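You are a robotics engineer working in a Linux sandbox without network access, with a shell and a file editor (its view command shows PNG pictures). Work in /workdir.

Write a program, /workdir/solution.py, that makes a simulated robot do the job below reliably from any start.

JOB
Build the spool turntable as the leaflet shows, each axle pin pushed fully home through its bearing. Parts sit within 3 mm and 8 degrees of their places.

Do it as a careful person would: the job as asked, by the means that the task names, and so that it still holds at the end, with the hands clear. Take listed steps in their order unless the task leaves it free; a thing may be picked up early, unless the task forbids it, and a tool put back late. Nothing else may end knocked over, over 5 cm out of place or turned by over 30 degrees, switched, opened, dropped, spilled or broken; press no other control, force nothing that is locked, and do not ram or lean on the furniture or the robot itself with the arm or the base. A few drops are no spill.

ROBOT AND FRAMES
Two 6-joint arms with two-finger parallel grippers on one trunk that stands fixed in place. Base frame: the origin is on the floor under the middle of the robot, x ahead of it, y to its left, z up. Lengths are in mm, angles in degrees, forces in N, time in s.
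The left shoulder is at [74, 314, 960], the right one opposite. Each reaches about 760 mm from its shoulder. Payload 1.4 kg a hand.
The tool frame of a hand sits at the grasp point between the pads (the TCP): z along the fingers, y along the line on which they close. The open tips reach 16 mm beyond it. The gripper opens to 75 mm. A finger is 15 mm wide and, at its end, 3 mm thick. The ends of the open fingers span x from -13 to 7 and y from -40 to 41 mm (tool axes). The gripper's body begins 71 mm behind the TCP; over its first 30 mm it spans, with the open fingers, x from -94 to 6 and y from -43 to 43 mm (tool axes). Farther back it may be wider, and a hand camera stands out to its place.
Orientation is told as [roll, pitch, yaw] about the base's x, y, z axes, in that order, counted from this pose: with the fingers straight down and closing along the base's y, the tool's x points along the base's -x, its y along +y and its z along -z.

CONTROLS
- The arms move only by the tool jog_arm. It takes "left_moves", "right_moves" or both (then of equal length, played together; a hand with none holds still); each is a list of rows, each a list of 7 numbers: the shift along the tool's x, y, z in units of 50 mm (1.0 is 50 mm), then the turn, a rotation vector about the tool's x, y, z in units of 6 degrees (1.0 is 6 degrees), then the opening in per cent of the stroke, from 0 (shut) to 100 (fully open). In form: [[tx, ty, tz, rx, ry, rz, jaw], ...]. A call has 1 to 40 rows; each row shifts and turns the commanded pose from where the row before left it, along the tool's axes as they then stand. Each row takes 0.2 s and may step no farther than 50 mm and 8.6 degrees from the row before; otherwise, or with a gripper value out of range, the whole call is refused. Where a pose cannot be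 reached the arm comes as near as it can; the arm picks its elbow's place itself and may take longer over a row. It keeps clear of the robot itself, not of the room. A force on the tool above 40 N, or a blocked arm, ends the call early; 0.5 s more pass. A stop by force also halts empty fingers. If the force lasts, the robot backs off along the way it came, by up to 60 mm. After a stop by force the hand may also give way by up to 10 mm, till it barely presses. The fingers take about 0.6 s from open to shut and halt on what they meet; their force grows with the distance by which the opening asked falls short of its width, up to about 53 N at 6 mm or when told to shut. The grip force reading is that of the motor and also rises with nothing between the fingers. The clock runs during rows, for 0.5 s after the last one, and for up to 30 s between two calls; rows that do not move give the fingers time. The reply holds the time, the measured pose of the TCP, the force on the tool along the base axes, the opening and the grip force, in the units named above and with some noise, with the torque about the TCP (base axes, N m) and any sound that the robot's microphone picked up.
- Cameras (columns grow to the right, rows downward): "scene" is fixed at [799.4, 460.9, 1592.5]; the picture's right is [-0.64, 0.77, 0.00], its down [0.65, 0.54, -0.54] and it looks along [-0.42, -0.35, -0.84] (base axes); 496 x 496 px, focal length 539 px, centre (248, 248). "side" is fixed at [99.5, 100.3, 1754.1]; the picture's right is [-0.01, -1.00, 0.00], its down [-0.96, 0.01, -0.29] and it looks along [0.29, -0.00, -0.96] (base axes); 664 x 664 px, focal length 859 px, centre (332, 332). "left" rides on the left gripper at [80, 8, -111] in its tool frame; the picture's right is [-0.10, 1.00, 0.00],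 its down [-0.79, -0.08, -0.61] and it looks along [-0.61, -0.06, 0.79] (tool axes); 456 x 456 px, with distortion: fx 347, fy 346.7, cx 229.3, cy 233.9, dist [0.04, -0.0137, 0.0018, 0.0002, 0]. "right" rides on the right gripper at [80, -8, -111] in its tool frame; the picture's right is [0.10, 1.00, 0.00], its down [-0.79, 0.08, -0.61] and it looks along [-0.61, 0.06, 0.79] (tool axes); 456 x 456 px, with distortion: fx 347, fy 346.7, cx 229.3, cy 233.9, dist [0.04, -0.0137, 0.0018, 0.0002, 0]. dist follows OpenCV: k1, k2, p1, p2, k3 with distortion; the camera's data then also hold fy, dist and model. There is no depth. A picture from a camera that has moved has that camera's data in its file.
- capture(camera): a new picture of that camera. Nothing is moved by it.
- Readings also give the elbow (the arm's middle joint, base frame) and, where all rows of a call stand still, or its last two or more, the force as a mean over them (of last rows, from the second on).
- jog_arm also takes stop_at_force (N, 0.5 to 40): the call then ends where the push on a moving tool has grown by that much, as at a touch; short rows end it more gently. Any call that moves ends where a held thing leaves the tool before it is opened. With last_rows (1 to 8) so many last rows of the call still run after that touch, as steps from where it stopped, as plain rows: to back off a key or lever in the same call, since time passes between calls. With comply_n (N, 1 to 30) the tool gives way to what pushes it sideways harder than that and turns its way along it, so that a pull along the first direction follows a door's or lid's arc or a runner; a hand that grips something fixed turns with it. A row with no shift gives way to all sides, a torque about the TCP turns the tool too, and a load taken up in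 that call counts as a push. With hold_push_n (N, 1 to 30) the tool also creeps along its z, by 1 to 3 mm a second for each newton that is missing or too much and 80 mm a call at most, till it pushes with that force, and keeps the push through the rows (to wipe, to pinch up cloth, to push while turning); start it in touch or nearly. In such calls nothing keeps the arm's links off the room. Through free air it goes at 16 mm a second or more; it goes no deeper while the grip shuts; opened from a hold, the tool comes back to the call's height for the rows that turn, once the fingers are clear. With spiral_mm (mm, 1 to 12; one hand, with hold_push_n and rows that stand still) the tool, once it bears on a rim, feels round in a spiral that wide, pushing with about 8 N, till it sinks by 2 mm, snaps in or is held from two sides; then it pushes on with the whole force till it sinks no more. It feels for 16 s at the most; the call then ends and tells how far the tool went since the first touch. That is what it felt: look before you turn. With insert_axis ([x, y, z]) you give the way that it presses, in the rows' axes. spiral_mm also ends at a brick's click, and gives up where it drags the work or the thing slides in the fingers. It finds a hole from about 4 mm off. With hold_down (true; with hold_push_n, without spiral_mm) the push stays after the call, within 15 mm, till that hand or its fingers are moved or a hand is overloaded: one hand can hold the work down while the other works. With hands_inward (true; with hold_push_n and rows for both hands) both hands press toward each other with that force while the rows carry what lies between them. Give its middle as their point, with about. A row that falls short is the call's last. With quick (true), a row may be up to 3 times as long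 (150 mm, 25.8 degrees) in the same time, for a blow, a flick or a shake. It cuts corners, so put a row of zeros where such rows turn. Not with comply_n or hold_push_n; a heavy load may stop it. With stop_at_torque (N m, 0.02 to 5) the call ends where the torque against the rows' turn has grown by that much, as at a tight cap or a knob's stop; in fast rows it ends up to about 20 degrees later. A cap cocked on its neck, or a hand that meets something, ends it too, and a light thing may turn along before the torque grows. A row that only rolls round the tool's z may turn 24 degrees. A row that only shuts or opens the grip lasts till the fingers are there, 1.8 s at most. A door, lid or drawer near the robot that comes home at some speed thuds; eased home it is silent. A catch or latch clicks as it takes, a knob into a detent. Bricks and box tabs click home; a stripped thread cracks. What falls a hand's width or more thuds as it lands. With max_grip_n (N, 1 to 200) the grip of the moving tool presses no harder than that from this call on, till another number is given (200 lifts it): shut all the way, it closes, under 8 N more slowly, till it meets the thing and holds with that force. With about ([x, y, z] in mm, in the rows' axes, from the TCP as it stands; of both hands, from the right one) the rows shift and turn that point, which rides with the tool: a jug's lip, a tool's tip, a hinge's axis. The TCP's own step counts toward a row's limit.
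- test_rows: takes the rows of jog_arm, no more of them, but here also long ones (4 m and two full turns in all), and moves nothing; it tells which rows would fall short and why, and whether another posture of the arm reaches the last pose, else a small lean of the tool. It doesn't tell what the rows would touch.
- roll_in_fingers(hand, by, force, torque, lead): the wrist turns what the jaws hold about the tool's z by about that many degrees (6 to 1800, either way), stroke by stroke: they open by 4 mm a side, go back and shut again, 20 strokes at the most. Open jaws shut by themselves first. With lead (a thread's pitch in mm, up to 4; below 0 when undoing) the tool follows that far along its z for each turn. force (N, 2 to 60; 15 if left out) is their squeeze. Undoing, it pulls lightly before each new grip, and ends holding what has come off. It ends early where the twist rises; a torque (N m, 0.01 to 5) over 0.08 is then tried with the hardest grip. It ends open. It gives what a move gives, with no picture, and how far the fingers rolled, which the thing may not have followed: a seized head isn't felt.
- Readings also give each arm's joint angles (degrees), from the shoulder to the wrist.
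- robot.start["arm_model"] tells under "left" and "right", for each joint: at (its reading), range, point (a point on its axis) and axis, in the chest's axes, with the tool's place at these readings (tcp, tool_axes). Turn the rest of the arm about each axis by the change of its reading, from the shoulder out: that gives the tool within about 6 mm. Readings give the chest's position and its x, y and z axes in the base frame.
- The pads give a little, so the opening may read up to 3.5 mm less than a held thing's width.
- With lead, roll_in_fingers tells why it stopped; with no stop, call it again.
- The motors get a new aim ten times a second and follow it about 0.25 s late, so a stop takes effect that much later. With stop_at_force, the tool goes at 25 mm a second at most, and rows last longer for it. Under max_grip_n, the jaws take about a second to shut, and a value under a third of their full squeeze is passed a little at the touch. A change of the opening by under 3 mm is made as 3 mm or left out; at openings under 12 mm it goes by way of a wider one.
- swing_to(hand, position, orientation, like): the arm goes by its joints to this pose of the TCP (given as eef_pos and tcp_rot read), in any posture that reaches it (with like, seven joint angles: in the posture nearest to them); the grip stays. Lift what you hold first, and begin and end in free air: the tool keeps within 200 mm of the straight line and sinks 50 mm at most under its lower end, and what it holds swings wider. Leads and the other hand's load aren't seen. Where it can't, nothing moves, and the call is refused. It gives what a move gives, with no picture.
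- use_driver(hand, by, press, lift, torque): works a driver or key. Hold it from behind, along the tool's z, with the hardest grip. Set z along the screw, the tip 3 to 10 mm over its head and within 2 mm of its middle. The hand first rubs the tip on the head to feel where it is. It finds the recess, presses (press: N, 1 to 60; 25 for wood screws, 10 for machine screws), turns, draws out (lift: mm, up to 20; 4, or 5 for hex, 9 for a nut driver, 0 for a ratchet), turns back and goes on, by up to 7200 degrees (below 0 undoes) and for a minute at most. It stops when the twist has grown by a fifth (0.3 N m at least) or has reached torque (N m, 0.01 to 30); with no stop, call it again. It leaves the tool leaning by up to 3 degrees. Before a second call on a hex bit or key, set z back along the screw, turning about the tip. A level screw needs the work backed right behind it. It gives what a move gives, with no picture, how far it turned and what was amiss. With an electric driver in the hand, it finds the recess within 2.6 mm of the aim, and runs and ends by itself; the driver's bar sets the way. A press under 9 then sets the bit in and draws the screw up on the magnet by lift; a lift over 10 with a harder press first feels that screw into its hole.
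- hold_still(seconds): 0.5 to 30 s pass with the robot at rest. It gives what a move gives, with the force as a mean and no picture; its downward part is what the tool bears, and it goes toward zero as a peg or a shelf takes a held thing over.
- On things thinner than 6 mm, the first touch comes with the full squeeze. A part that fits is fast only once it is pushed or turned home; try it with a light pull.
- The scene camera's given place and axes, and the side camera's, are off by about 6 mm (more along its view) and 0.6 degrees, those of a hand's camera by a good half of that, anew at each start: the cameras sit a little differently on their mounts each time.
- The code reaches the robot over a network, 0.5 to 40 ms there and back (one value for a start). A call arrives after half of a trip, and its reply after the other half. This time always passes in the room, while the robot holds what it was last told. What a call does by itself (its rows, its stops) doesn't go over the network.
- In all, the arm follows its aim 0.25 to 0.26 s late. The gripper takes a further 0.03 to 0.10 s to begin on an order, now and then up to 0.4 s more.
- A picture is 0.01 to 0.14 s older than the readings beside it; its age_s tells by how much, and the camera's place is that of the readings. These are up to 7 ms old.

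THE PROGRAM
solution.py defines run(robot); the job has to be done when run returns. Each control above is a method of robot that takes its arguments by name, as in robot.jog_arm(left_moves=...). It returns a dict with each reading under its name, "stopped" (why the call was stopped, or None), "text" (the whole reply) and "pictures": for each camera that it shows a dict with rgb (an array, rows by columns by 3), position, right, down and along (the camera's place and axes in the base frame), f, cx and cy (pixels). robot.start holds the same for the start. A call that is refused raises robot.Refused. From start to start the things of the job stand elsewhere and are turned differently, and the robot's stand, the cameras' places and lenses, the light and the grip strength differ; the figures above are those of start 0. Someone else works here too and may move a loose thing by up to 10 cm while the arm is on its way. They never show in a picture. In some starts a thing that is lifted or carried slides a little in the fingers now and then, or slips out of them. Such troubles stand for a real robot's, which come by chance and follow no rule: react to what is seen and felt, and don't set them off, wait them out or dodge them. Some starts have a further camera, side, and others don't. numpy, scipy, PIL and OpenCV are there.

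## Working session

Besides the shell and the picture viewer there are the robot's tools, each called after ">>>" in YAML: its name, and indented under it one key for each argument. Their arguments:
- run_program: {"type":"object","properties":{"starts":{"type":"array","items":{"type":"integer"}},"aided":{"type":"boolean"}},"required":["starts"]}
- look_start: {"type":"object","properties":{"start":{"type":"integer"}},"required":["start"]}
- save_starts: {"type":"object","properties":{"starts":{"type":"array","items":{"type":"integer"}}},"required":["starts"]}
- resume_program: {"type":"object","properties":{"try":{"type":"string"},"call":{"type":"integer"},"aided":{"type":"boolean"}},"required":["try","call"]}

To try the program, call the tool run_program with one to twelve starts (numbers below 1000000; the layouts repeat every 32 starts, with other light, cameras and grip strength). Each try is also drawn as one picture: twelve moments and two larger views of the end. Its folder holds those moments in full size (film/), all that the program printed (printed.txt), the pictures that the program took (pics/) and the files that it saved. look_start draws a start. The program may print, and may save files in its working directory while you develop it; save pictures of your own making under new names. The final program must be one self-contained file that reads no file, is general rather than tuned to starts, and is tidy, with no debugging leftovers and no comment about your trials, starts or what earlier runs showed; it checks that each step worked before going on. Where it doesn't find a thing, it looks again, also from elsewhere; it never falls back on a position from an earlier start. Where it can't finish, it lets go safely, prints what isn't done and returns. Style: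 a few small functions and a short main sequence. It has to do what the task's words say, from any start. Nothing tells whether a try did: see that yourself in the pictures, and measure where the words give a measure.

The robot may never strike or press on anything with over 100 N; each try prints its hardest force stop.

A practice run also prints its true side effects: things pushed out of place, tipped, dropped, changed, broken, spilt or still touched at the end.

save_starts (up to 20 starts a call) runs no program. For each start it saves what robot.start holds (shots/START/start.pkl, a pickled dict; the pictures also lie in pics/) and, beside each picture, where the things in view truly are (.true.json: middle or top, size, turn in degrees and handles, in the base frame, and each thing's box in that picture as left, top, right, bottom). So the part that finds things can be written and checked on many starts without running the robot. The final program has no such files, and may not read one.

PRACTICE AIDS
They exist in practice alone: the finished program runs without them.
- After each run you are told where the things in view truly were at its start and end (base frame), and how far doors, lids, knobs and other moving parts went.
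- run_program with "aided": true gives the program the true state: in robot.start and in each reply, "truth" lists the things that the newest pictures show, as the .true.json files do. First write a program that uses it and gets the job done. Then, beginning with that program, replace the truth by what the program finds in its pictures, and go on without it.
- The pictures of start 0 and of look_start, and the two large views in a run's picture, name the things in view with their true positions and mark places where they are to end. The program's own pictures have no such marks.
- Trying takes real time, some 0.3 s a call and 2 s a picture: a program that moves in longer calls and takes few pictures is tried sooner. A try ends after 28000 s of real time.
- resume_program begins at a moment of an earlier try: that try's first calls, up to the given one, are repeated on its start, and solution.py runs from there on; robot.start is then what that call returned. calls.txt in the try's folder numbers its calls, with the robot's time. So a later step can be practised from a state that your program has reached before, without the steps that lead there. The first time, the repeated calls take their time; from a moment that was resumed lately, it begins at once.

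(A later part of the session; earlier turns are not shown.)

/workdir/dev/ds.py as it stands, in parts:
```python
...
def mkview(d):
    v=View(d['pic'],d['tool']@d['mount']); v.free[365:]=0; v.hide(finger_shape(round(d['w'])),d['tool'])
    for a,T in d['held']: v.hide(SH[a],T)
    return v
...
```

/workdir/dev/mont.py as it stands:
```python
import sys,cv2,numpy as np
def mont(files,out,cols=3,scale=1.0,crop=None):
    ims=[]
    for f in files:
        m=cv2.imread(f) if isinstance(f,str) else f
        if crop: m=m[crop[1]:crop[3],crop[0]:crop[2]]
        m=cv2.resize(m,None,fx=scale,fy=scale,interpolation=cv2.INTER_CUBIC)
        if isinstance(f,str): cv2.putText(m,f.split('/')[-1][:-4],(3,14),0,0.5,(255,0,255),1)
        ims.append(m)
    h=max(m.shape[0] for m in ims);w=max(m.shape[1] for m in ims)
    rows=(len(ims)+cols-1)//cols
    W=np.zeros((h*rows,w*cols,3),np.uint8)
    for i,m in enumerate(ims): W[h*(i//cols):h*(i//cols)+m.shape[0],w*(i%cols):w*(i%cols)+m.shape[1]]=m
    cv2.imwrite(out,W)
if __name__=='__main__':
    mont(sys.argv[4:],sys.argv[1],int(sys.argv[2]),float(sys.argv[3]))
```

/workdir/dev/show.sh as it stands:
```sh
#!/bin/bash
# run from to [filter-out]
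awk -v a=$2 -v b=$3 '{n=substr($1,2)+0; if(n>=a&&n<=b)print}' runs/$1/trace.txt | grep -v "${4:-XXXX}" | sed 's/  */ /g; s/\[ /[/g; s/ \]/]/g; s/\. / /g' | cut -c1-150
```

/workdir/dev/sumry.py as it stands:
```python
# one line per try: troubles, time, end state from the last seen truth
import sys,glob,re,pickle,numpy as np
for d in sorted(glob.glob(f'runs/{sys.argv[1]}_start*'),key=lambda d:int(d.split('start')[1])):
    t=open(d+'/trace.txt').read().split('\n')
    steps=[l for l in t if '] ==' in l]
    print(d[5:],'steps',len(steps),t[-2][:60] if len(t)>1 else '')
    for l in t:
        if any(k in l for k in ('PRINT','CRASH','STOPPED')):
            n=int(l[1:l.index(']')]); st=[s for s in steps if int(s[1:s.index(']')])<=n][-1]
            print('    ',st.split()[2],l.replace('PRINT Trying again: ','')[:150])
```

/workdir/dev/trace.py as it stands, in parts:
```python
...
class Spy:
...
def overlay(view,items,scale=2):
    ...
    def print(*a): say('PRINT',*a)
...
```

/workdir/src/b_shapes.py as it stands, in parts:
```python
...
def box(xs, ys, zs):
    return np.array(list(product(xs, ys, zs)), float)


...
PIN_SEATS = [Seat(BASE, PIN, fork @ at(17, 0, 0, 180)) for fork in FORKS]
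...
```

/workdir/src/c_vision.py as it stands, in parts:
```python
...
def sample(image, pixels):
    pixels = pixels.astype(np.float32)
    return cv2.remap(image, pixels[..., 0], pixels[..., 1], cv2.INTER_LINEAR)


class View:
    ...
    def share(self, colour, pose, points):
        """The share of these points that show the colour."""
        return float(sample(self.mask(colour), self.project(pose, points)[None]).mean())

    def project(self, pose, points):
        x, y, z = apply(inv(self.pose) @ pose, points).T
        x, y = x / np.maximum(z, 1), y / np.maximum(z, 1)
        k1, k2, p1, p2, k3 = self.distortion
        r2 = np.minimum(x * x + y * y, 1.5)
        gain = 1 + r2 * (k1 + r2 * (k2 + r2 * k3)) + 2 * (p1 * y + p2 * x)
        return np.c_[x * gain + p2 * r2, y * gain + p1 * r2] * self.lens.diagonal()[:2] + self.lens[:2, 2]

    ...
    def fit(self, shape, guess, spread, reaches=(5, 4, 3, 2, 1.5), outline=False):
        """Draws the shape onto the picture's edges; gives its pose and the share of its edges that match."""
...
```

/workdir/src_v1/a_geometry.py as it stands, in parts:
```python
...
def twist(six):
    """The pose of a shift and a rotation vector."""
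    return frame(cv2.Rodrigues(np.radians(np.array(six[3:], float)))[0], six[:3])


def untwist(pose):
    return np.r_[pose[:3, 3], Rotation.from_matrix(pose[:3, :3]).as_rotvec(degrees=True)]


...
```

>>> run_program:
  starts: [1005,2021,3018,4012,5001,6015,7028,8010,9035,10027]
  aided: true

```text
start 1005: the program ran to its end; ended at 785 s after 384 calls; force stops 0; side effects: none; picture: runs/019_start1005/film.png
truly, at the start (base frame, mm): teal turntable base middle [449.0, -52.0, 748.0], turned -29.0 degrees; skate bearing middle [574.0, 211.0, 750.0], turned -160.0 degrees; yellow axle pin middle [375.0, 243.0, 745.0], turned -93.0 degrees; skate bearing middle [563.0, 167.0, 750.0], turned -161.0 degrees; yellow axle pin middle [372.0, 197.0, 745.0], turned -93.0 degrees; skate bearing middle [552.0, 122.0, 750.0], turned -161.0 degrees; yellow axle pin middle [370.0, 151.0, 745.0], turned -93.0 degrees; skate bearing middle [541.0, 79.0, 751.0], turned -104.0 degrees; orange spool platter middle [495.0, -252.0, 746.0], turned 171.0 degrees; pin board middle [372.0, 197.0, 736.0], turned -93.0 degrees; bearing stand middle [557.0, 145.0, 741.0], turned -104.0 degrees; turntable leaflet middle [729.0, 185.0, 863.0], turned -90.0 degrees; red scrap tray middle [510.0, 520.0, 741.0], turned -90.0 degrees
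truly, at the end (base frame, mm): teal turntable base middle [406.0, 1.0, 748.0], turned 166.0 degrees; skate bearing middle [373.0, 33.0, 746.0], turned -133.0 degrees; yellow axle pin middle [394.0, -51.0, 746.0], turned -13.0 degrees; skate bearing middle [396.0, -43.0, 746.0], turned 166.0 degrees; yellow axle pin middle [368.0, 38.0, 746.0], turned -135.0 degrees; skate bearing middle [451.0, 14.0, 746.0], turned 107.0 degrees; yellow axle pin middle [458.0, 16.0, 746.0], turned 107.0 degrees; skate bearing middle [406.0, 1.0, 761.0], turned -123.0 degrees; orange spool platter middle [406.0, 1.0, 774.0], turned -178.0 degrees; pin board middle [372.0, 197.0, 736.0], turned -93.0 degrees; red scrap tray middle [510.0, 520.0, 741.0], turned -90.0 degrees; blue silicone sock middle [470.0, 650.0, 744.0], turned -90.0 degrees; knurled collar middle [400.0, 700.0, 736.0], turned -90.0 degrees; bearing stand middle [558.0, 146.0, 741.0], turned -104.0 degrees

start 2021: the program ran to its end; ended at 772 s after 372 calls; force stops 0; side effects: none; picture: runs/019_start2021/film.png
truly, at the start (base frame, mm): teal turntable base middle [492.0, -71.0, 748.0], turned 126.0 degrees; skate bearing middle [637.0, 228.0, 750.0], turned -147.0 degrees; yellow axle pin middle [458.0, 224.0, 745.0], turned -108.0 degrees; skate bearing middle [635.0, 183.0, 750.0], turned -148.0 degrees; yellow axle pin middle [444.0, 181.0, 745.0], turned -108.0 degrees; skate bearing middle [634.0, 137.0, 750.0], turned -148.0 degrees; yellow axle pin middle [429.0, 137.0, 745.0], turned -108.0 degrees; skate bearing middle [633.0, 93.0, 751.0], turned -92.0 degrees; orange spool platter middle [508.0, -286.0, 746.0], turned -157.0 degrees; pin board middle [443.0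, 181.0, 736.0], turned -108.0 degrees; bearing stand middle [635.0, 161.0, 741.0], turned -92.0 degrees
truly, at the end (base frame, mm): teal turntable base middle [474.0, -7.0, 748.0], turned 52.0 degrees; skate bearing middle [468.0, -53.0, 746.0], turned -7.0 degrees; yellow axle pin middle [467.0, -60.0, 746.0], turned -8.0 degrees; skate bearing middle [438.0, 21.0, 746.0], turned 52.0 degrees; yellow axle pin middle [432.0, 26.0, 746.0], turned -130.0 degrees; skate bearing middle [517.0, 10.0, 746.0], turned 112.0 degrees; yellow axle pin middle [523.0, 13.0, 746.0], turned 112.0 degrees; skate bearing middle [474.0, -7.0, 761.0], turned -109.0 degrees; orange spool platter middle [474.0, -7.0, 774.0], turned -125.0 degrees; pin board middle [443.0, 181.0, 736.0], turned -108.0 degrees; red scrap tray middle [560.0, 520.0, 741.0], turned -90.0 degrees

start 3018: the program ran to its end; ended at 675 s after 313 calls; force stops 0; side effects: none; picture: runs/019_start3018/film.png
truly, at the start (base frame, mm): teal turntable base middle [575.0, -143.0, 748.0], turned -94.0 degrees; skate bearing middle [589.0, 179.0, 750.0], turned -167.0 degrees; yellow axle pin middle [435.0, 160.0, 745.0], turned -113.0 degrees; skate bearing middle [573.0, 136.0, 750.0], turned -168.0 degrees; yellow axle pin middle [417.0, 118.0, 745.0], turned -113.0 degrees; skate bearing middle [556.0, 93.0, 750.0], turned -168.0 degrees; yellow axle pin middle [399.0, 75.0, 745.0], turned -113.0 degrees; skate bearing middle [541.0, 52.0, 751.0], turned -111.0 degrees; orange spool platter middle [502.0, -337.0, 746.0], turned -105.0 degrees; knurled collar middle [450.0, 650.0, 736.0], turned -90.0 degrees; blue silicone sock middle [520.0, 600.0, 744.0], turned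 -90.0 degrees; red scrap tray middle [560.0, 470.0, 741.0], turned -90.0 degrees; orange cooling duct middle [610.0, 610.0, 748.0], turned -90.0 degrees; pin board middle [417.0, 118.0, 736.0], turned -113.0 degrees; bearing stand middle [565.0, 116.0, 741.0], turned -111.0 degrees
truly, at the end (base frame, mm): teal turntable base middle [413.0, -64.0, 748.0], turned 167.0 degrees; skate bearing middle [403.0, -109.0, 746.0], turned 167.0 degrees; yellow axle pin middle [373.0, -27.0, 746.0], turned -133.0 degrees; skate bearing middle [379.0, -33.0, 747.0], turned 48.0 degrees; yellow axle pin middle [401.0, -116.0, 747.0], turned -13.0 degrees; skate bearing middle [457.0, -50.0, 746.0], turned -73.0 degrees; yellow axle pin middle [463.0, -48.0, 747.0], turned 108.0 degrees; skate bearing middle [540.0, 52.0, 751.0], turned -111.0 degrees; orange spool platter middle [502.0, -337.0, 746.0], turned -105.0 degrees; pin board middle [417.0, 118.0, 736.0], turned -113.0 degrees; red scrap tray middle [560.0, 470.0, 741.0], turned -90.0 degrees; knurled collar middle [450.0, 650.0, 736.0], turned -90.0 degrees; blue silicone sock middle [520.0, 600.0, 744.0], turned -90.0 degrees

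start 4012: the program ran to its end; ended at 664 s after 312 calls; force stops 0; side effects: none; picture: runs/019_start4012/film.png
truly, at the start (base frame, mm): teal turntable base middle [522.0, 68.0, 748.0], turned 89.0 degrees; skate bearing middle [607.0, 317.0, 750.0], turned -156.0 degrees; yellow axle pin middle [497.0, 328.0, 745.0], turned -96.0 degrees; skate bearing middle [599.0, 271.0, 750.0], turned -157.0 degrees; yellow axle pin middle [493.0, 283.0, 745.0], turned -96.0 degrees; skate bearing middle [591.0, 226.0, 750.0], turned -157.0 degrees; yellow axle pin middle [488.0, 237.0, 745.0], turned -96.0 degrees; skate bearing middle [583.0, 183.0, 751.0], turned -100.0 degrees; orange spool platter middle [518.0, -133.0, 746.0], turned 143.0 degrees; knurled collar middle [500.0, 800.0, 736.0], turned -90.0 degrees; blue silicone sock middle [570.0, 750.0, 744.0], turned -90.0 degrees; red scrap tray middle [610.0, 620.0, 741.0], turned -90.0 degrees; pin board middle [492.0, 283.0, 736.0], turned -96.0 degrees
truly, at the end (base frame, mm): teal turntable base middle [478.0, 62.0, 748.0], turned -176.0 degrees; skate bearing middle [437.0, 82.0, 746.0], turned -116.0 degrees; yellow axle pin middle [522.0, 92.0, 746.0], turned 122.0 degrees; skate bearing middle [517.0, 88.0, 746.0], turned -57.0 degrees; yellow axle pin middle [430.0, 85.0, 747.0], turned -117.0 degrees; skate bearing middle [482.0, 16.0, 746.0], turned 4.0 degrees; yellow axle pin middle [482.0, 9.0, 746.0], turned 5.0 degrees; skate bearing middle [478.0, 62.0, 761.0], turned -119.0 degrees; orange spool platter middle [478.0, 62.0, 774.0], turned 164.0 degrees; pin board middle [492.0, 283.0, 736.0], turned -96.0 degrees; bearing stand middle [594.0, 251.0,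 741.0], turned -101.0 degrees

start 5001: the program ran to its end; ended at 653 s after 310 calls; force stops 0; side effects: none; picture: runs/019_start5001/film.png
truly, at the start (base frame, mm): teal turntable base middle [390.0, 62.0, 748.0], turned -154.0 degrees; skate bearing middle [529.0, 175.0, 750.0], turned -144.0 degrees; yellow axle pin middle [398.0, 295.0, 745.0], turned -108.0 degrees; skate bearing middle [530.0, 129.0, 750.0], turned -145.0 degrees; yellow axle pin middle [384.0, 251.0, 745.0], turned -108.0 degrees; skate bearing middle [531.0, 83.0, 750.0], turned -145.0 degrees; yellow axle pin middle [369.0, 207.0, 745.0], turned -108.0 degrees; skate bearing middle [533.0, 39.0, 751.0], turned -88.0 degrees; orange spool platter middle [500.0, -159.0, 746.0], turned 149.0 degrees; pin board middle [383.0, 251.0, 736.0], turned -108.0 degrees; bearing stand middle [531.0, 107.0, 741.0], turned -88.0 degrees; red scrap tray middle [510.0, 570.0, 741.0], turned -90.0 degrees
truly, at the end (base frame, mm): teal turntable base middle [406.0, 17.0, 748.0], turned -71.0 degrees; skate bearing middle [450.0, 31.0, 746.0], turned -72.0 degrees; yellow axle pin middle [456.0, 34.0, 746.0], turned 108.0 degrees; skate bearing middle [372.0, 47.0, 746.0], turned -131.0 degrees; yellow axle pin middle [366.0, 51.0, 746.0], turned -127.0 degrees; yellow axle pin middle [396.0, -35.0, 746.0], turned -10.0 degrees; skate bearing middle [406.0, 17.0, 761.0], turned -99.0 degrees; orange spool platter middle [406.0, 17.0, 774.0], turned 174.0 degrees; pin board middle [383.0, 251.0, 736.0], turned -108.0 degrees; red scrap tray middle [510.0, 570.0, 741.0], turned -90.0 degrees; blue silicone sock middle [470.0, 700.0, 744.0], turned -90.0 degrees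; bearing stand middle [530.0, 108.0, 741.0], turned -89.0 degrees

start 6015: the program ran to its end; ended at 586 s after 273 calls; force stops 0; side effects: none; picture: runs/019_start6015/film.png
truly, at the start (base frame, mm): teal turntable base middle [444.0, -24.0, 748.0], turned 31.0 degrees; skate bearing middle [569.0, 278.0, 750.0], turned -144.0 degrees; yellow axle pin middle [401.0, 208.0, 745.0], turned -60.0 degrees; skate bearing middle [570.0, 232.0, 750.0], turned -145.0 degrees; yellow axle pin middle [424.0, 169.0, 745.0], turned -60.0 degrees; skate bearing middle [572.0, 186.0, 750.0], turned -145.0 degrees; yellow axle pin middle [447.0, 129.0, 745.0], turned -60.0 degrees; skate bearing middle [573.0, 142.0, 751.0], turned -88.0 degrees; orange spool platter middle [477.0, -243.0, 746.0], turned -126.0 degrees; knurled collar middle [400.0, 700.0, 736.0], turned -90.0 degrees; blue silicone sock middle [470.0, 650.0, 744.0], turned -90.0 degrees; red scrap tray middle [510.0, 520.0, 741.0], turned -90.0 degrees; orange cooling duct middle [560.0, 660.0, 748.0], turned -90.0 degrees; pin board middle [424.0, 168.0, 736.0], turned -60.0 degrees
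truly, at the end (base frame, mm): teal turntable base middle [405.0, -2.0, 748.0], turned 44.0 degrees; skate bearing middle [393.0, -46.0, 746.0], turned -16.0 degrees; yellow axle pin middle [456.0, 11.0, 747.0], turned 105.0 degrees; skate bearing middle [450.0, 9.0, 746.0], turned -77.0 degrees; yellow axle pin middle [390.0, -54.0, 747.0], turned -17.0 degrees; skate bearing middle [373.0, 31.0, 746.0], turned 44.0 degrees; yellow axle pin middle [367.0, 37.0, 746.0], turned -138.0 degrees; skate bearing middle [573.0, 142.0, 751.0], turned -88.0 degrees; orange spool platter middle [477.0, -243.0, 746.0], turned -126.0 degrees; pin board middle [424.0, 168.0, 736.0], turned -60.0 degrees; red scrap tray middle [510.0, 520.0, 741.0], turned -90.0 degrees; blue silicone sock middle [470.0, 650.0, 744.0], turned -90.0 degrees; bearing stand middle [571.0, 210.0, 741.0], turned -88.0 degrees; knurled collar middle [400.0, 700.0, 736.0], turned -90.0 degrees; orange cooling duct middle [560.0, 660.0, 748.0], turned -90.0 degrees

start 7028: the program ran to its end; ended at 764 s after 366 calls; force stops 0; side effects: none; picture: runs/019_start7028/film.png
truly, at the start (base frame, mm): teal turntable base middle [515.0, -32.0, 748.0], turned -64.0 degrees; skate bearing middle [557.0, 327.0, 750.0], turned -152.0 degrees; yellow axle pin middle [398.0, 332.0, 745.0], turned -57.0 degrees; skate bearing middle [552.0, 281.0, 750.0], turned -153.0 degrees; yellow axle pin middle [423.0, 293.0, 745.0], turned -57.0 degrees; skate bearing middle [547.0, 235.0, 750.0], turned -154.0 degrees; yellow axle pin middle [448.0, 255.0, 745.0], turned -57.0 degrees; skate bearing middle [542.0, 191.0, 751.0], turned -97.0 degrees; orange spool platter middle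 [521.0, -234.0, 746.0], turned 80.0 degrees; pin board middle [422.0, 293.0, 736.0], turned -57.0 degrees; bearing stand middle [549.0, 259.0, 741.0], turned -97.0 degrees
truly, at the end (base frame, mm): teal turntable base middle [440.0, 20.0, 748.0], turned 57.0 degrees; skate bearing middle [402.0, 45.0, 746.0], turned 57.0 degrees; yellow axle pin middle [488.0, 44.0, 746.0], turned 117.0 degrees; skate bearing middle [482.0, 41.0, 746.0], turned -63.0 degrees; yellow axle pin middle [396.0, 49.0, 746.0], turned -125.0 degrees; skate bearing middle [438.0, -26.0, 746.0], turned -2.0 degrees; yellow axle pin middle [437.0, -33.0, 746.0], turned -4.0 degrees; skate bearing middle [440.0, 20.0, 761.0], turned -115.0 degrees; orange spool platter middle [440.0, 20.0, 774.0], turned 95.0 degrees; pin board middle [422.0, 293.0, 736.0], turned -57.0 degrees; bearing stand middle [548.0, 259.0, 741.0], turned -97.0 degrees

start 8010: the program ran to its end; ended at 294 s after 157 calls; force stops 0; side effects: none; picture: runs/019_start8010/film.png
truly, at the start (base frame, mm): teal turntable base middle [575.0, -143.0, 748.0], turned -94.0 degrees; skate bearing middle [589.0, 179.0, 750.0], turned -167.0 degrees; yellow axle pin middle [435.0, 160.0, 745.0], turned -113.0 degrees; skate bearing middle [573.0, 136.0, 750.0], turned -168.0 degrees; yellow axle pin middle [417.0, 118.0, 745.0], turned -113.0 degrees; skate bearing middle [556.0, 93.0, 750.0], turned -168.0 degrees; yellow axle pin middle [399.0, 75.0, 745.0], turned -113.0 degrees; skate bearing middle [541.0, 52.0, 751.0], turned -111.0 degrees; orange spool platter middle [502.0, -337.0, 746.0], turned -105.0 degrees; knurled collar middle [450.0, 650.0, 736.0], turned -90.0 degrees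; blue silicone sock middle [520.0, 600.0, 744.0], turned -90.0 degrees; red scrap tray middle [560.0, 470.0, 741.0], turned -90.0 degrees; orange cooling duct middle [610.0, 610.0, 748.0], turned -90.0 degrees; pin board middle [417.0, 118.0, 736.0], turned -113.0 degrees
truly, at the end (base frame, mm): teal turntable base middle [423.0, -55.0, 748.0], turned -72.0 degrees; skate bearing middle [589.0, 179.0, 750.0], turned -167.0 degrees; yellow axle pin middle [435.0, 160.0, 745.0], turned -113.0 degrees; skate bearing middle [573.0, 136.0, 750.0], turned -168.0 degrees; yellow axle pin middle [417.0, 118.0, 745.0], turned -113.0 degrees; skate bearing middle [556.0, 93.0, 750.0], turned -168.0 degrees; yellow axle pin middle [399.0, 75.0, 745.0], turned -113.0 degrees; skate bearing middle [541.0, 52.0, 751.0], turned -111.0 degrees; orange spool platter middle [502.0, -337.0, 746.0], turned -105.0 degrees; pin board middle [417.0, 118.0, 736.0], turned -113.0 degrees; red scrap tray middle [560.0, 470.0, 741.0], turned -90.0 degrees; knurled collar middle [450.0, 650.0, 736.0], turned -90.0 degrees; blue silicone sock middle [520.0, 600.0, 744.0], turned -90.0 degrees

start 9035: the program ran to its end; ended at 778 s after 402 calls; force stops 0; side effects: none; picture: runs/019_start9035/film.png
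truly, at the start (base frame, mm): teal turntable base middle [380.0, 62.0, 748.0], turned -110.0 degrees; skate bearing middle [505.0, 287.0, 750.0], turned -133.0 degrees; yellow axle pin middle [378.0, 372.0, 745.0], turned -102.0 degrees; skate bearing middle [515.0, 242.0, 750.0], turned -134.0 degrees; yellow axle pin middle [368.0, 327.0, 745.0], turned -102.0 degrees; skate bearing middle [525.0, 197.0, 750.0], turned -135.0 degrees; yellow axle pin middle [358.0, 282.0, 745.0], turned -102.0 degrees; skate bearing middle [534.0, 154.0, 751.0], turned -78.0 degrees; orange spool platter middle [357.0, -172.0, 746.0], turned -117.0 degrees; pin board middle [368.0, 327.0, 736.0], turned -102.0 degrees; bearing stand middle [520.0, 220.0, 741.0], turned -78.0 degrees; red scrap tray middle [460.0, 620.0, 741.0], turned -90.0 degrees; turntable leaflet middle [679.0, 285.0, 863.0], turned -90.0 degrees
truly, at the end (base frame, mm): teal turntable base middle [373.0, 57.0, 748.0], turned 172.0 degrees; skate bearing middle [367.0, 12.0, 746.0], turned 172.0 degrees; yellow axle pin middle [366.0, 5.0, 746.0], turned -7.0 degrees; skate bearing middle [336.0, 86.0, 746.0], turned -128.0 degrees; yellow axle pin middle [331.0, 90.0, 746.0], turned -127.0 degrees; skate bearing middle [415.0, 75.0, 746.0], turned -68.0 degrees; yellow axle pin middle [422.0, 77.0, 746.0], turned 113.0 degrees; skate bearing middle [373.0, 57.0, 761.0], turned -99.0 degrees; orange spool platter middle [372.0, 58.0, 774.0], turned -91.0 degrees; pin board middle [368.0, 327.0, 736.0], turned -102.0 degrees; bearing stand middle [519.0, 220.0, 741.0], turned -78.0 degrees; turntable leaflet middle [679.0, 285.0, 863.0], turned -90.0 degrees

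start 10027: the program ran to its end; ended at 657 s after 316 calls; force stops 0; side effects: none; picture: runs/019_start10027/film.png
truly, at the start (base frame, mm): teal turntable base middle [380.0, 62.0, 748.0], turned -110.0 degrees; skate bearing middle [505.0, 287.0, 750.0], turned -133.0 degrees; yellow axle pin middle [378.0, 372.0, 745.0], turned -102.0 degrees; skate bearing middle [515.0, 242.0, 750.0], turned -134.0 degrees; yellow axle pin middle [368.0, 327.0, 745.0], turned -102.0 degrees; skate bearing middle [525.0, 197.0, 750.0], turned -135.0 degrees; yellow axle pin middle [358.0, 282.0, 745.0], turned -102.0 degrees; skate bearing middle [534.0, 154.0, 751.0], turned -78.0 degrees; orange spool platter middle [357.0, -172.0, 746.0], turned -117.0 degrees; pin board middle [368.0, 327.0, 736.0], turned -102.0 degrees; bearing stand middle [520.0, 220.0, 741.0], turned -78.0 degrees; red scrap tray middle [460.0, 620.0, 741.0], turned -90.0 degrees; turntable leaflet middle [679.0, 285.0, 863.0], turned -90.0 degrees
truly, at the end (base frame, mm): teal turntable base middle [377.0, 57.0, 748.0], turned 172.0 degrees; skate bearing middle [371.0, 12.0, 746.0], turned 171.0 degrees; yellow axle pin middle [370.0, 5.0, 746.0], turned -7.0 degrees; skate bearing middle [341.0, 85.0, 746.0], turned -128.0 degrees; yellow axle pin middle [336.0, 90.0, 746.0], turned -128.0 degrees; skate bearing middle [420.0, 74.0, 746.0], turned -68.0 degrees; yellow axle pin middle [426.0, 77.0, 746.0], turned 114.0 degrees; skate bearing middle [377.0, 57.0, 761.0], turned -95.0 degrees; orange spool platter middle [377.0, 58.0, 774.0], turned -91.0 degrees; pin board middle [368.0, 327.0, 736.0], turned -102.0 degrees; red scrap tray middle [460.0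, 620.0, 741.0], turned -90.0 degrees; bearing stand middle [518.0, 222.0, 741.0], turned -78.0 degrees; turntable leaflet middle [679.0, 285.0, 863.0], turned -90.0 degrees
```

```bash
cd /workdir; python3 dev/sumry.py 019 | uniq -f3 | cut -c1-130
```

```text
019_start1005 steps 9 [384] END 784.6
     press_pins [262] a pin does not go home.
019_start2021 steps 9 [372] END 771.5
019_start3018 steps 7 [313] END 674.5
     fit_pin [237] the left hand did not get into line with the base.
     press_pins [295] a pin is not to be seen in its fork.
     press_pins [310] no pin is left.
     press_pins [310] PRINT Not done: pressing the pins home, the flat bearing, the platter
019_start4012 steps 9 [312] END 663.8
019_start5001 steps 9 [310] END 653.1
019_start6015 steps 7 [273] END 586.3
     fit_pin [149]    STOPPED jog_arm stopped in row 12 (left hand): the held thing left the tool; the commanded pose is now the m
     fit_pin [151] the left arm was stopped: stopped in row 12 (left hand): the held thing left the tool; the commanded pose is no
     press_pins [255] a pin is not to be seen in its fork.
     press_pins [270] no pin is left.
     press_pins [270] PRINT Not done: pressing the pins home, the flat bearing, the platter
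019_start7028 steps 9 [366] END 763.6
     fit_platter [328] the platter does not sit on its bearing.
019_start8010 steps 1 [157] END 294.4
     fit_wheel [29] the bearing stand is not where it was.
     fit_wheel [54] the bearing stand is not to be seen.
     fit_wheel [154] PRINT Not done: an upright bearing, an upright bearing, an upright bearing, an axle pin, an axle pin, an axle
019_start9035 steps 9 [402] END 778.3
     fit_wheel [44] the upright bearing did not go into its fork.
     fit_platter [384] the platter does not go down into its seat.
019_start10027 steps 9 [316] END 656.7
```

```bash
cd /workdir && cat > dev/pins.py <<'E'
import pickle,sys,numpy as np
L=pickle.load(open('runs/'+sys.argv[1]+'/log.pkl','rb')); last=None; a,b=int(sys.argv[2]),int(sys.argv[3])
for n,(k,r,_) in enumerate(L):
    if k=='cap' and a<=n<=b:
        T=r['truth']; B=[t for t in T if 'teal' in t['name']]
        if not B: continue
        c=np.array(B[0]['centre'])
        s=[(round(float(np.hypot(*(np.array(t['centre'])-c)[:2]))-52.5),int(t['centre'][2]-730),t['tilt']) for t in T if 'axle' in t['name'] and np.hypot(*(np.array(t['centre'])-c)[:2])<120]
        if s!=last: print(n,*[str(x).replace(' ','') for x in s],end=' | '); last=s
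print()
E
python3 - <<'E'
import pickle
L=pickle.load(open('runs/019_start6015/log.pkl','rb'))
print(L[149][1]['stopped'])
E
dev/show.sh 019_start6015 136 160 "nudge\|CHECK\|track\|TROUB"; python3 dev/pins.py 019_start6015 130 273; dev/show.sh 019_start6015 245 258 "nudge\|CHECK\|TROUB"
```

```text
stopped in row 12 (left hand): the held thing left the tool; the commanded pose is now the measured one
[136] held pin q0.59/0.59 [-2.6 -0 -15.6 -0 29 -0.] w 12.9
[136] miss [-0.9 0 0.4 -0 -0.5 0.1]
[136] miss [-0.9 0 0.4 -0 -0.5 0.1]
[136] letgo pin [0.2, 0.5, -0.5]
[137] grip left 26 -> 26.1 0.0
[138] == fit_pin 283
[139] = shift_base ['left', array([0., 0., 0.]), np.float64(120.0)]
[140] grip left 34 -> 33.9 0.1
[147] steered [-0.6 1 0.8 0.3 0.1 0.3] lean 15 j3 74
[148] grip left 0 -> 12.6 22.9
[149] STOPPED jog_arm stopped in row 12 (left hand): the held thing left the tool; the commanded pose is now the measured one
[151] grip left 34 -> 33.6 0.0
[151] PRINT Trying again: the left arm was stopped: stopped in row 12 (left hand): the held thing left the tool; the commanded pose is now the measure
[153] = shift_base ['left', array([0., 0., 0.]), np.float64(103.0)]
[154] grip left 34 -> 33.6 0.0
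132 (23,17,91) | 134 (13,17,90) | 136 (1,17,89) | 142 (1,17,92) | 156 (1,16,91) | 171 (2,16,91) | 186 (29,77,90) (2,16,91) | 188 (29,26,90) (2,16,91) | 190 (25,17,90) (2,16,91) | 193 (24,17,90) (2,16,91) | 198 (14,17,90) (2,16,91) | 200 (1,17,89) (2,16,91) | 206 (1,17,91) (1,16,91) | 228 (1,17,91) (32,77,91) (1,16,91) | 230 (1,17,91) (33,25,90) (1,16,91) | 232 (1,17,91) (25,18,90) (1,16,91) | 234 (1,17,91) (14,17,90) (1,16,91) | 236 (1,17,91) (1,17,89) (2,16,91) | 240 (2,17,92) (1,17,92) (2,16,91) | 251 (0,17,91) (1,17,92) (2,16,91) | 269 (0,17,92) (2,17,92) (2,16,92) | 
[248] track base q0.71 [404.7 -7.4 732.8 0 -0 -107.1] moved [-0.1 0.2 0 0 -0 0.]
[248] steered [-0 -0.1 -0.1 -0.4 -0.1 0.3] lean 15 j3 74
[249] grip left 0 -> 34.2 49.8
[250] grip left 50 -> 50.1 0.0
[251] track base q0.72 [404.2 -7.8 732.9 -0 -0 -106.5] moved [0.5 -0.4 0.1 -0 -0 0.6]
[251] gap 0.1 q0.78
[252] = squeeze_pin ['left', '']
[254] track base q0.75 [406.6 -6.5 731.6 -0.7 0.5 -106.5] moved [-1.9 1.9 -1.3 -0.7 0.5 0.]
[255] track base q0.75 [407.5 -7.7 731.3 -0 0 -106.5] moved [0 -0 0 -0 0 -0.]
[255] PRINT Trying again: a pin is not to be seen in its fork.
[256] = shift_base ['left', array([0., 0., 0.]), np.float64(125.0)]
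[257] grip left 34 -> 34.2 0.1
```

```bash
cd /workdir && python3 dev/pins.py 019_start3018 225 313; dev/show.sh 019_start3018 222 237 "CHECK\|TROUB\|held\|track" | tail -9;  python3 dev/pins.py 019_start1005 225 290; dev/show.sh 019_start1005 235 280 "nudge\|CHECK\|TROUB\|track\|grip left [1-9]"; python3 - <<'E'
import sys; sys.path.insert(0,'dev')
import cv2
from mont import mont
mont([cv2.imread(f'runs/019_start{s}/ov/{n:04d}.jpg')[100:600,180:760] for s,n in ((6015,255),(3018,295),(1005,262))],'/tmp/a.png',3,0.8)
E
```

```text
225 (2,17,92) (25,18,90) (4,17,92) | 237 (2,17,92) (26,17,90) (4,17,92) | 240 (2,17,92) (32,76,90) (4,17,92) | 242 (2,17,92) (29,26,90) (4,17,92) | 244 (2,17,92) (22,18,90) (4,17,92) | 247 (2,17,92) (23,17,90) (4,17,92) | 250 (2,17,92) (24,17,90) (4,17,92) | 257 (2,17,92) (16,17,90) (3,17,92) | 259 (3,17,92) (2,17,90) (3,17,92) | 263 (3,17,92) (2,17,92) (3,17,92) | 276 (2,16,92) (0,17,91) (3,17,92) | 291 (2,16,92) (1,17,92) (0,17,92) | 
[224] nudged to [0.4 -1.3 -0.7 -1.2 0.2 -0.]
[225] nudge from [0.4 -3.7 -0.5 -1.2 0.1 1.6]
[231] nudged to [-0.5 -0.4 -0.8 0.1 0.1 0.3]
[232] nudge from [-0.2 2 -1.1 0.1 0 -1.2]
[236] nudged to [1 -0.3 0 -0.5 0.3 -0.5]
[237] PRINT Trying again: the left hand did not get into line with the base.
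225 (0,17,91) (2,17,92) (3,16,93) | 235 (0,17,91) (3,17,92) (1,17,93) | 249 (1,17,92) (3,17,91) (1,17,94) | 265 (1,17,92) (3,16,92) (0,17,92) | 277 (1,17,92) (3,16,92) (1,17,92) | 
[235] gap 0.9 q0.73
[246] steered [-0.7 -0.8 0.6 0.3 0.1 0.] lean 15 j3 77
[247] grip left 0 -> 34.0 57.2
[249] gap 1.2 q0.63
[260] steered [-0.5 0.7 -0.5 0.4 0.3 0.1] lean 15 j3 77
[261] grip left 0 -> 34.2 57.0
[262] PRINT Trying again: a pin does not go home.
[263] = squeeze_pin ['left', '']
[266] gap 0.2 q0.75
[266] = squeeze_pin ['left', '']
[269] gap 0.8 q0.82
[274] steered [-0.2 -0.6 -0.2 0 -0.2 0.3] lean 15 j3 76
[275] grip left 0 -> 34.0 56.4
[277] gap 0.2 q0.70
[278] = squeeze_pin ['left', ''][ WARN:0@0.024] global loadsave.cpp:275 findDecoder imread_('runs/019_start1005/ov/0262.jpg'): can't open/read file: check file path/integrity
Traceback (most recent call last):
  File "<stdin>", line 4, in <module>
TypeError: 'NoneType' object is not subscriptable
```

View /tmp/a.png

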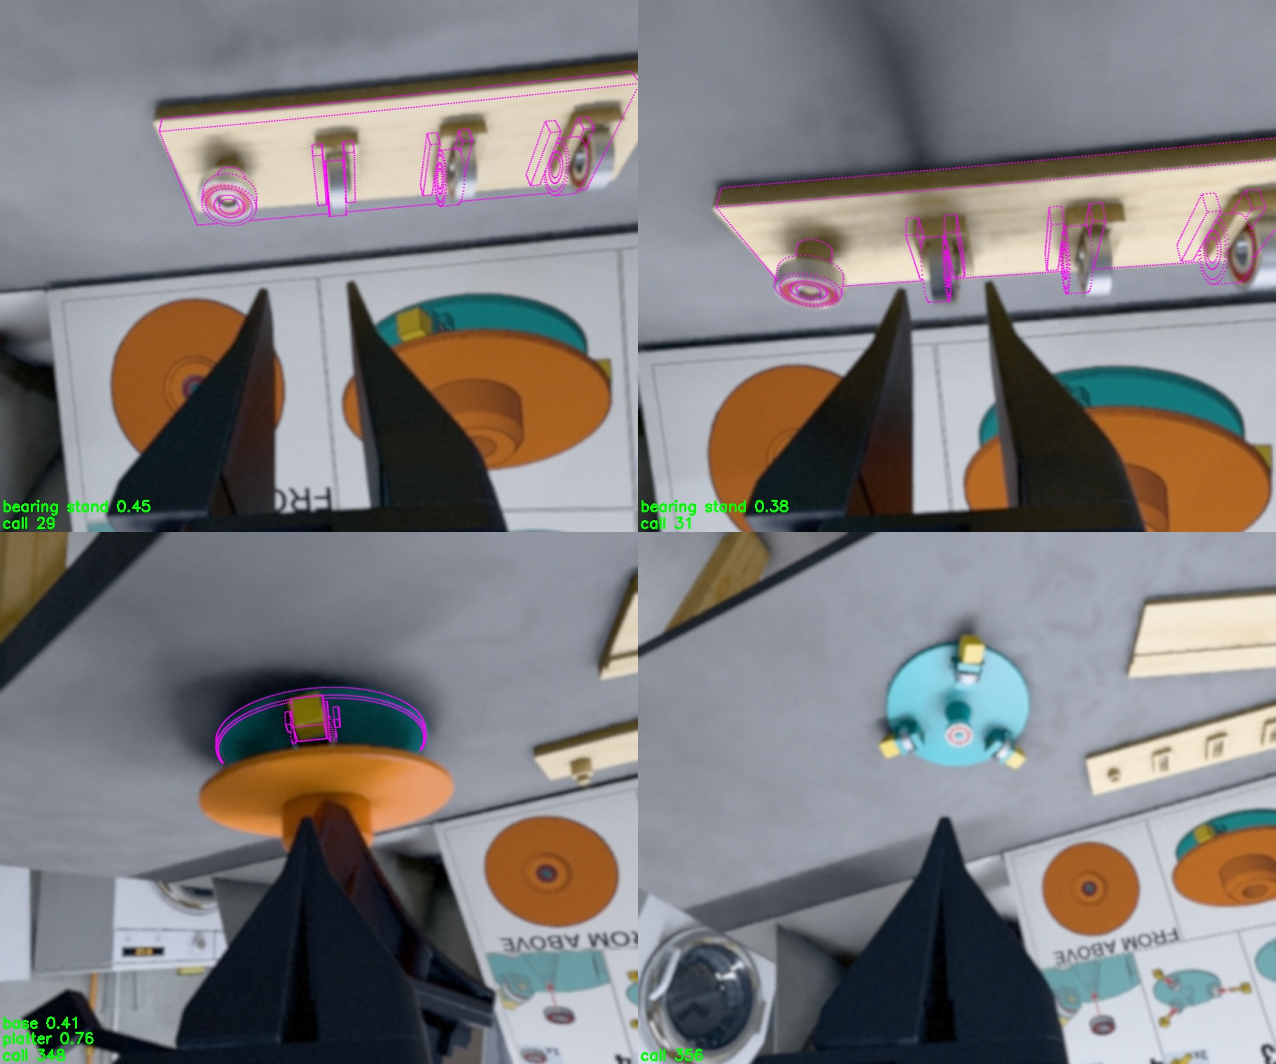

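```bash
cd /workdir && python3 dev/ds.py 019 && cat > dev/t6.py <<'E'
import sys; sys.path.insert(0,'dev')
exec(open("dev/ds.py").read().split("if __name__")[0])
ims=[]
for s,n in ((6015,255),(3018,295),(1005,249)):
    d=[d for d in pickle.load(open(f'/tmp/ds_019_start{s}.pkl','rb')) if d['n']==n][0]
    v=mkview(d); T=d['big'][0][1]
    seat=min(PIN_SEATS,key=lambda s:norm((T@s.pose-d['tool'])[:2,3])); home=T@seat.pose
    fits = [v.fit(seat.shape, home @ twist([-gap, 0, 0, roll, 0, 0]), (2, 0.5, 0.5, 10, 1, 1), (3, 2, 1.5)) for gap in range(0, 18, 2) for roll in (-22, 0, 22)]
    P,q=max(fits,key=lambda f:f[1]); px=v.project(P,box(*[(-3, 0, 3)] * 3))
    print(s,q,untwist(inv(home)@P),v.share('yellow',P,box(*[(-3, 0, 3)] * 3)),np.percentile(sample(v.hue,px[None]),[10,50,90]),np.percentile(sample(v.saturation,px[None]),[10,50,90]))
    c=px.mean(0); ims.append(overlay(v,[(seat.shape,P)],3,(c[0]-60,c[1]-45,c[0]+60,c[1]+45)))
mont(ims,'/tmp/a.png',3)
E
python3 dev/t6.py
```

```text
6015 0.7503800988197327 [-2.69  0.45  0.34 15.58  0.43 -0.54] 0.2528211772441864 [43.78 44.18 45.8 ] [0.36 0.37 0.47]
3018 0.8101027607917786 [-2.67 -0.19 -0.06 15.92 -0.07 -0.16] 0.23495370149612427 [42.53 43.02 45.25] [0.34 0.36 0.52]
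1005 0.6338088512420654 [-1.24 -0.5  -0.62 18.5  -0.32  0.3 ] 1.0 [48.   48.92 50.07] [0.81 0.98 0.99]
```

```bash
cd /workdir && dev/show.sh 019_start8010 0 45 "nudge\|CHECK\|TROUB\|grip" | grep -i "stand\|=" | head -12; dev/show.sh 019_start9035 38 47 "nudge\|CHECK\|TROUB\|grip\|track"; for s in 7028 9035; do grep "offset\|= lower\|PRINT\|letgo plat" runs/019_start$s/trace.txt | sed -n '/lower .*right/,$p' | sed 's/  */ /g; s/\[ /[/g; s/ \]/]/g; s/\. / /g; s/offset//' | awk '/lower|PRINT|letgo/{printf "\n%s %s",$1,$2; next}{printf " %s %s %s/%s %s %s;",$2,$3,$4,$9,$10,$11}' | tr -d '[]'; echo; done; python3 - <<'E'
import sys; sys.path.insert(0,'dev')
import cv2
from mont import mont
mont([cv2.imread(f'runs/019_start{s}/ov/{n:04d}.jpg') for s,n in ((8010,29),(8010,32),(8010,36))],'/tmp/b.png',3,0.5)
E
ls -la /tmp/b.png
```

```text
[0] == fit_wheel 0
[6] discover bearing stand None
[8] discover bearing stand None
[10] discover bearing stand None
[12] discover bearing stand [551.8 90.4 722 -0.4 -0.9 -115.5]
[13] = shift_base ['right', array([-150., 90., 0.]), np.float64(22.0)]
[26] = fetch ['left', 'upright bearing']
[29] track bearing stand q0.24 [540.2 144.8 718.7 -1 0.1 -115.4] moved [-39.6 -35.7 -5.8 -1 0.1 0.2]
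[29] PRINT Trying again: the bearing stand is not where it was.
[32] discover bearing stand None
[34] discover bearing stand None
[36] discover bearing stand None
[39] held upright bearing q0.87/0.87 [-1 -0 -18.1 -0 14.8 0.] w 6.2
[42] held upright bearing q0.74/0.74 [-1 -0 -18.1 -0 14.8 0.] w 6.2
[42] miss [0.2 -0.1 0.8 0.3 -0.1 -0.9]
[42] steered [0.2 -0.1 0.8 0.3 -0.1 -0.9] lean 15 j3 111
[44] held upright bearing q0.86/0.86 [-1 -0 -18.1 -0 14.8 0.] w 6.2
[44] miss [0.1 -2.2 10.1 -0.1 -0 0.]
[44] PRINT Trying again: the upright bearing did not go into its fork.
[47] held upright bearing q0.87/0.89 [-1 -0 -18.1 -0 14.9 0.] w 6.2

297 = 19.8 -7.6 39.4/19 -6 39.; -0.3 -1.9 7.3/-1 -1 7.; -1.9 0.6 7.8/-2 2 8.; 0.8 -0.9 9.5/0 0 10.; 0.9 1 8.8/0 2 9.; 0.9 0.2 6.2/0 0 7.; 2.4 1.8 7.8/1 2 8.; 2 1.7 9.2/1 2 9.; 2 1.8 9.1/1 2 9.; 0.1 0.1 15.2/-1 0 15.; -0.3 1.1 14.4/-1 1 15.; 0.6 -0.2 11.4/0 0 12.; 1.4 -1.6 -0.7/0 0 1.;
325 letgo 1.9 -2.1 -2.2/-1 0 0.;
328 PRINT
343 = 21.9 -7.3 33.2/21 -7 33.; -2.6 -2 10.7/-3 -1 11.; -1.3 -0.5 8.5/-2 0 9.; -0.6 0.1 10.8/-1 0 11.; 1.2 0.2 6.3/1 0 6.; 0.5 -0.1 4/0 0 4.; 0.8 0.1 3.6/0 0 4.; 0.6 -0.8 -0.1/0 0 0.;
359 letgo 1.6 -1.4 -1.7/0 0 0.;

296 = 10.1 -9.3 41/6 -6 44.; -2.3 0.2 13.7/-6 3 17.; -1.8 0.5 9.1/-5 3 12.; 0.3 -0 9.1/-3 3 12.; 0.8 0.8 4.7/-3 3 7.; 0.7 0.9 4.8/-2 4 7.; 0.7 1.1 4.9/-2 4 7.; 0.9 1.1 4.9/-2 4 7.; 0.9 1.1 4.9/-2 4 7.; -1.3 -1.8 8.3/-4 0 11.; 1.4 1.4 11.4/-2 3 14.; 0.7 0.6 11.3/-2 2 14.; -0.3 1.5 5.5/-3 3 8.; 3 3.8 5.1/0 5 8.; 2.7 3.9 5.1/0 5 8.; 2.6 3.8 5.1/0 6 8.; 2.7 3.8 5.1/0 6 8.; 0.3 0.4 13.4/-3 3 16.; 0.9 -2.5 10.2/-3 0 13.; 0.6 -1.2 11.2/-2 1 14.; 1.8 -1.1 4.6/-1 1 7.; 2.3 -1.3 3.8/-1 0 6.; 2.7 -1.6 3.3/0 0 6.; 2.3 -1.7 1.5/-1 1 4.; 2.2 -1.6 1.5/-1 1 4.; -1.5 -0.5 11.3/-5 2 14.; -1.2 -0.1 8.6/-5 2 11.; 0.4 2.7 7/-3 5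 9.; -0.2 3 6.8/-3 5 9.; -0.2 2.9 6.8/-3 5 9.; -0 2.8 6.6/-3 5 9.; 0 2.8 6.7/-3 5 9.; 0.2 0.3 15.8/-3 3 18.; 3.6 -0.2 15.2/0 2 18.; 1.9 -1.3 10.2/-1 1 12.; 2.4 -0.7 4.4/-1 2 7.; 2.1 -2.2 -2.1/0 0 0.; 2.3 -1.8 -2.1/0 0 0.; 2.2 -1.6 -2/0 1 0.; 2.3 -1.6 -2/0 1 0.; -0 -0.4 11.2/-3 2 13.; -2.4 0.8 8.9/-5 3 11.; -0.2 2.3 5.8/-3 5 8.; -0.5 3.3 6/-4 6 8.; -0.4 3.6 6.4/-3 6 9.; -1.2 3 5.2/-4 5 8.;
384 PRINT
389 = 8.1 -0.1 47.3/8 -1 47.; 1.1 -1.7 15.1/1 -2 15.; 0.2 0.5 10.5/-1 1 10.; -0.1 0.3 2/-1 0 2.;
396 letgo -0 0.2 -0.1/-1 1 0.;
-rw-r--r-- 1 agent agent 665070 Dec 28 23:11 /tmp/b.png
```

View /tmp/b.png

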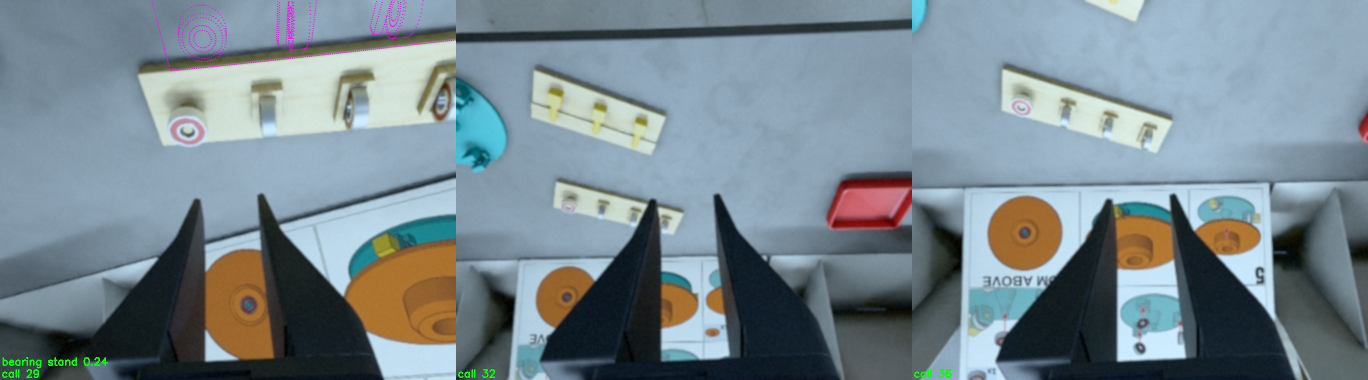

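```bash
cd /workdir && dev/show.sh 019_start9035 291 300 "nudge\|CHECK\|TROUB\|grip"; dev/show.sh 019_start7028 292 300 "nudge\|CHECK\|TROUB\|grip"; dev/show.sh 019_start7028 323 328 "nudge\|CHECK\|TROUB\|grip"
```

```text
[292] = watch_base ['left']
[295] track base q0.69 [377.9 58.5 729.7 -0.5 0.6 24.3] moved [3.9 -1.3 -1.3 -0.5 0.6 -0.1]
[296] = lower ['right', 'left', '', '']
[297] track platter q0.86 [383.7 53.4 798.4 0.9 0.6 50.] moved [-2 -8.4 -5.8 1 1 -0.]
[297] offset [10.1 -9.3 41 0.1 1.1 -0.] true [6 -6 44.]
[299] track platter q0.86 [371.5 62.6 771.1 0.3 0.3 50.] moved [-0.6 0.2 0.3 -0.6 -0.3 0.]
[299] offset [-2.3 0.2 13.7 -0 0.5 -0.] true [-6 3 17.]
[292] = watch_base ['left']
[295] track base q0.67 [449.8 30.1 718.4 -0.1 -0.1 146.9] moved [-1 1.2 -10.3 -0.1 -0.1 0.2]
[297] = lower ['right', 'left', '', '']
[298] track platter q0.83 [470.1 22.1 786 -2.6 -0 40.1] moved [8.3 -18.7 -12.2 -2.7 0.4 0.]
[298] offset [19.8 -7.6 39.4 -2 -1.7 -0.] true [19 -6 39.]
[300] track platter q0.82 [449.8 27.8 754 -0 0.7 40.1] moved [-0.4 -1.4 -1.5 2.5 0.7 -0.]
[300] offset [-0.3 -1.9 7.3 -0.4 0.5 -0.] true [-1 -1 7.]
[323] track platter q0.81 [451.1 30.9 758.1 -0 -0.2 40.1] moved [0 -0.4 0.3 -0.3 0.1 -0.]
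[323] offset [0.6 -0.2 11.4 0.1 -0.1 0.] true [0 0 12.]
[325] track platter q0.75 [450.1 29.4 746.4 -0.2 0.2 40.1] moved [-0.1 0.6 -0.4 -0.2 0.4 0.]
[325] offset [1.4 -1.6 -0.7 0 0 -0.] true [0 0 1.]
[325] letgo platter [-1.1, -1.5, -0.9]
[328] track platter q0.86 [450 29.9 745.3 -0.3 -0.3 40.1] moved [-0 0.2 -0.7 -0.3 -0.3 0.]
[328] offset [1.9 -2.1 -2.2 0 0 0.] true [-1 0 0.]
[328] PRINT Trying again: the platter does not sit on its bearing.
[328] = take_platter ['left', 'right']
```

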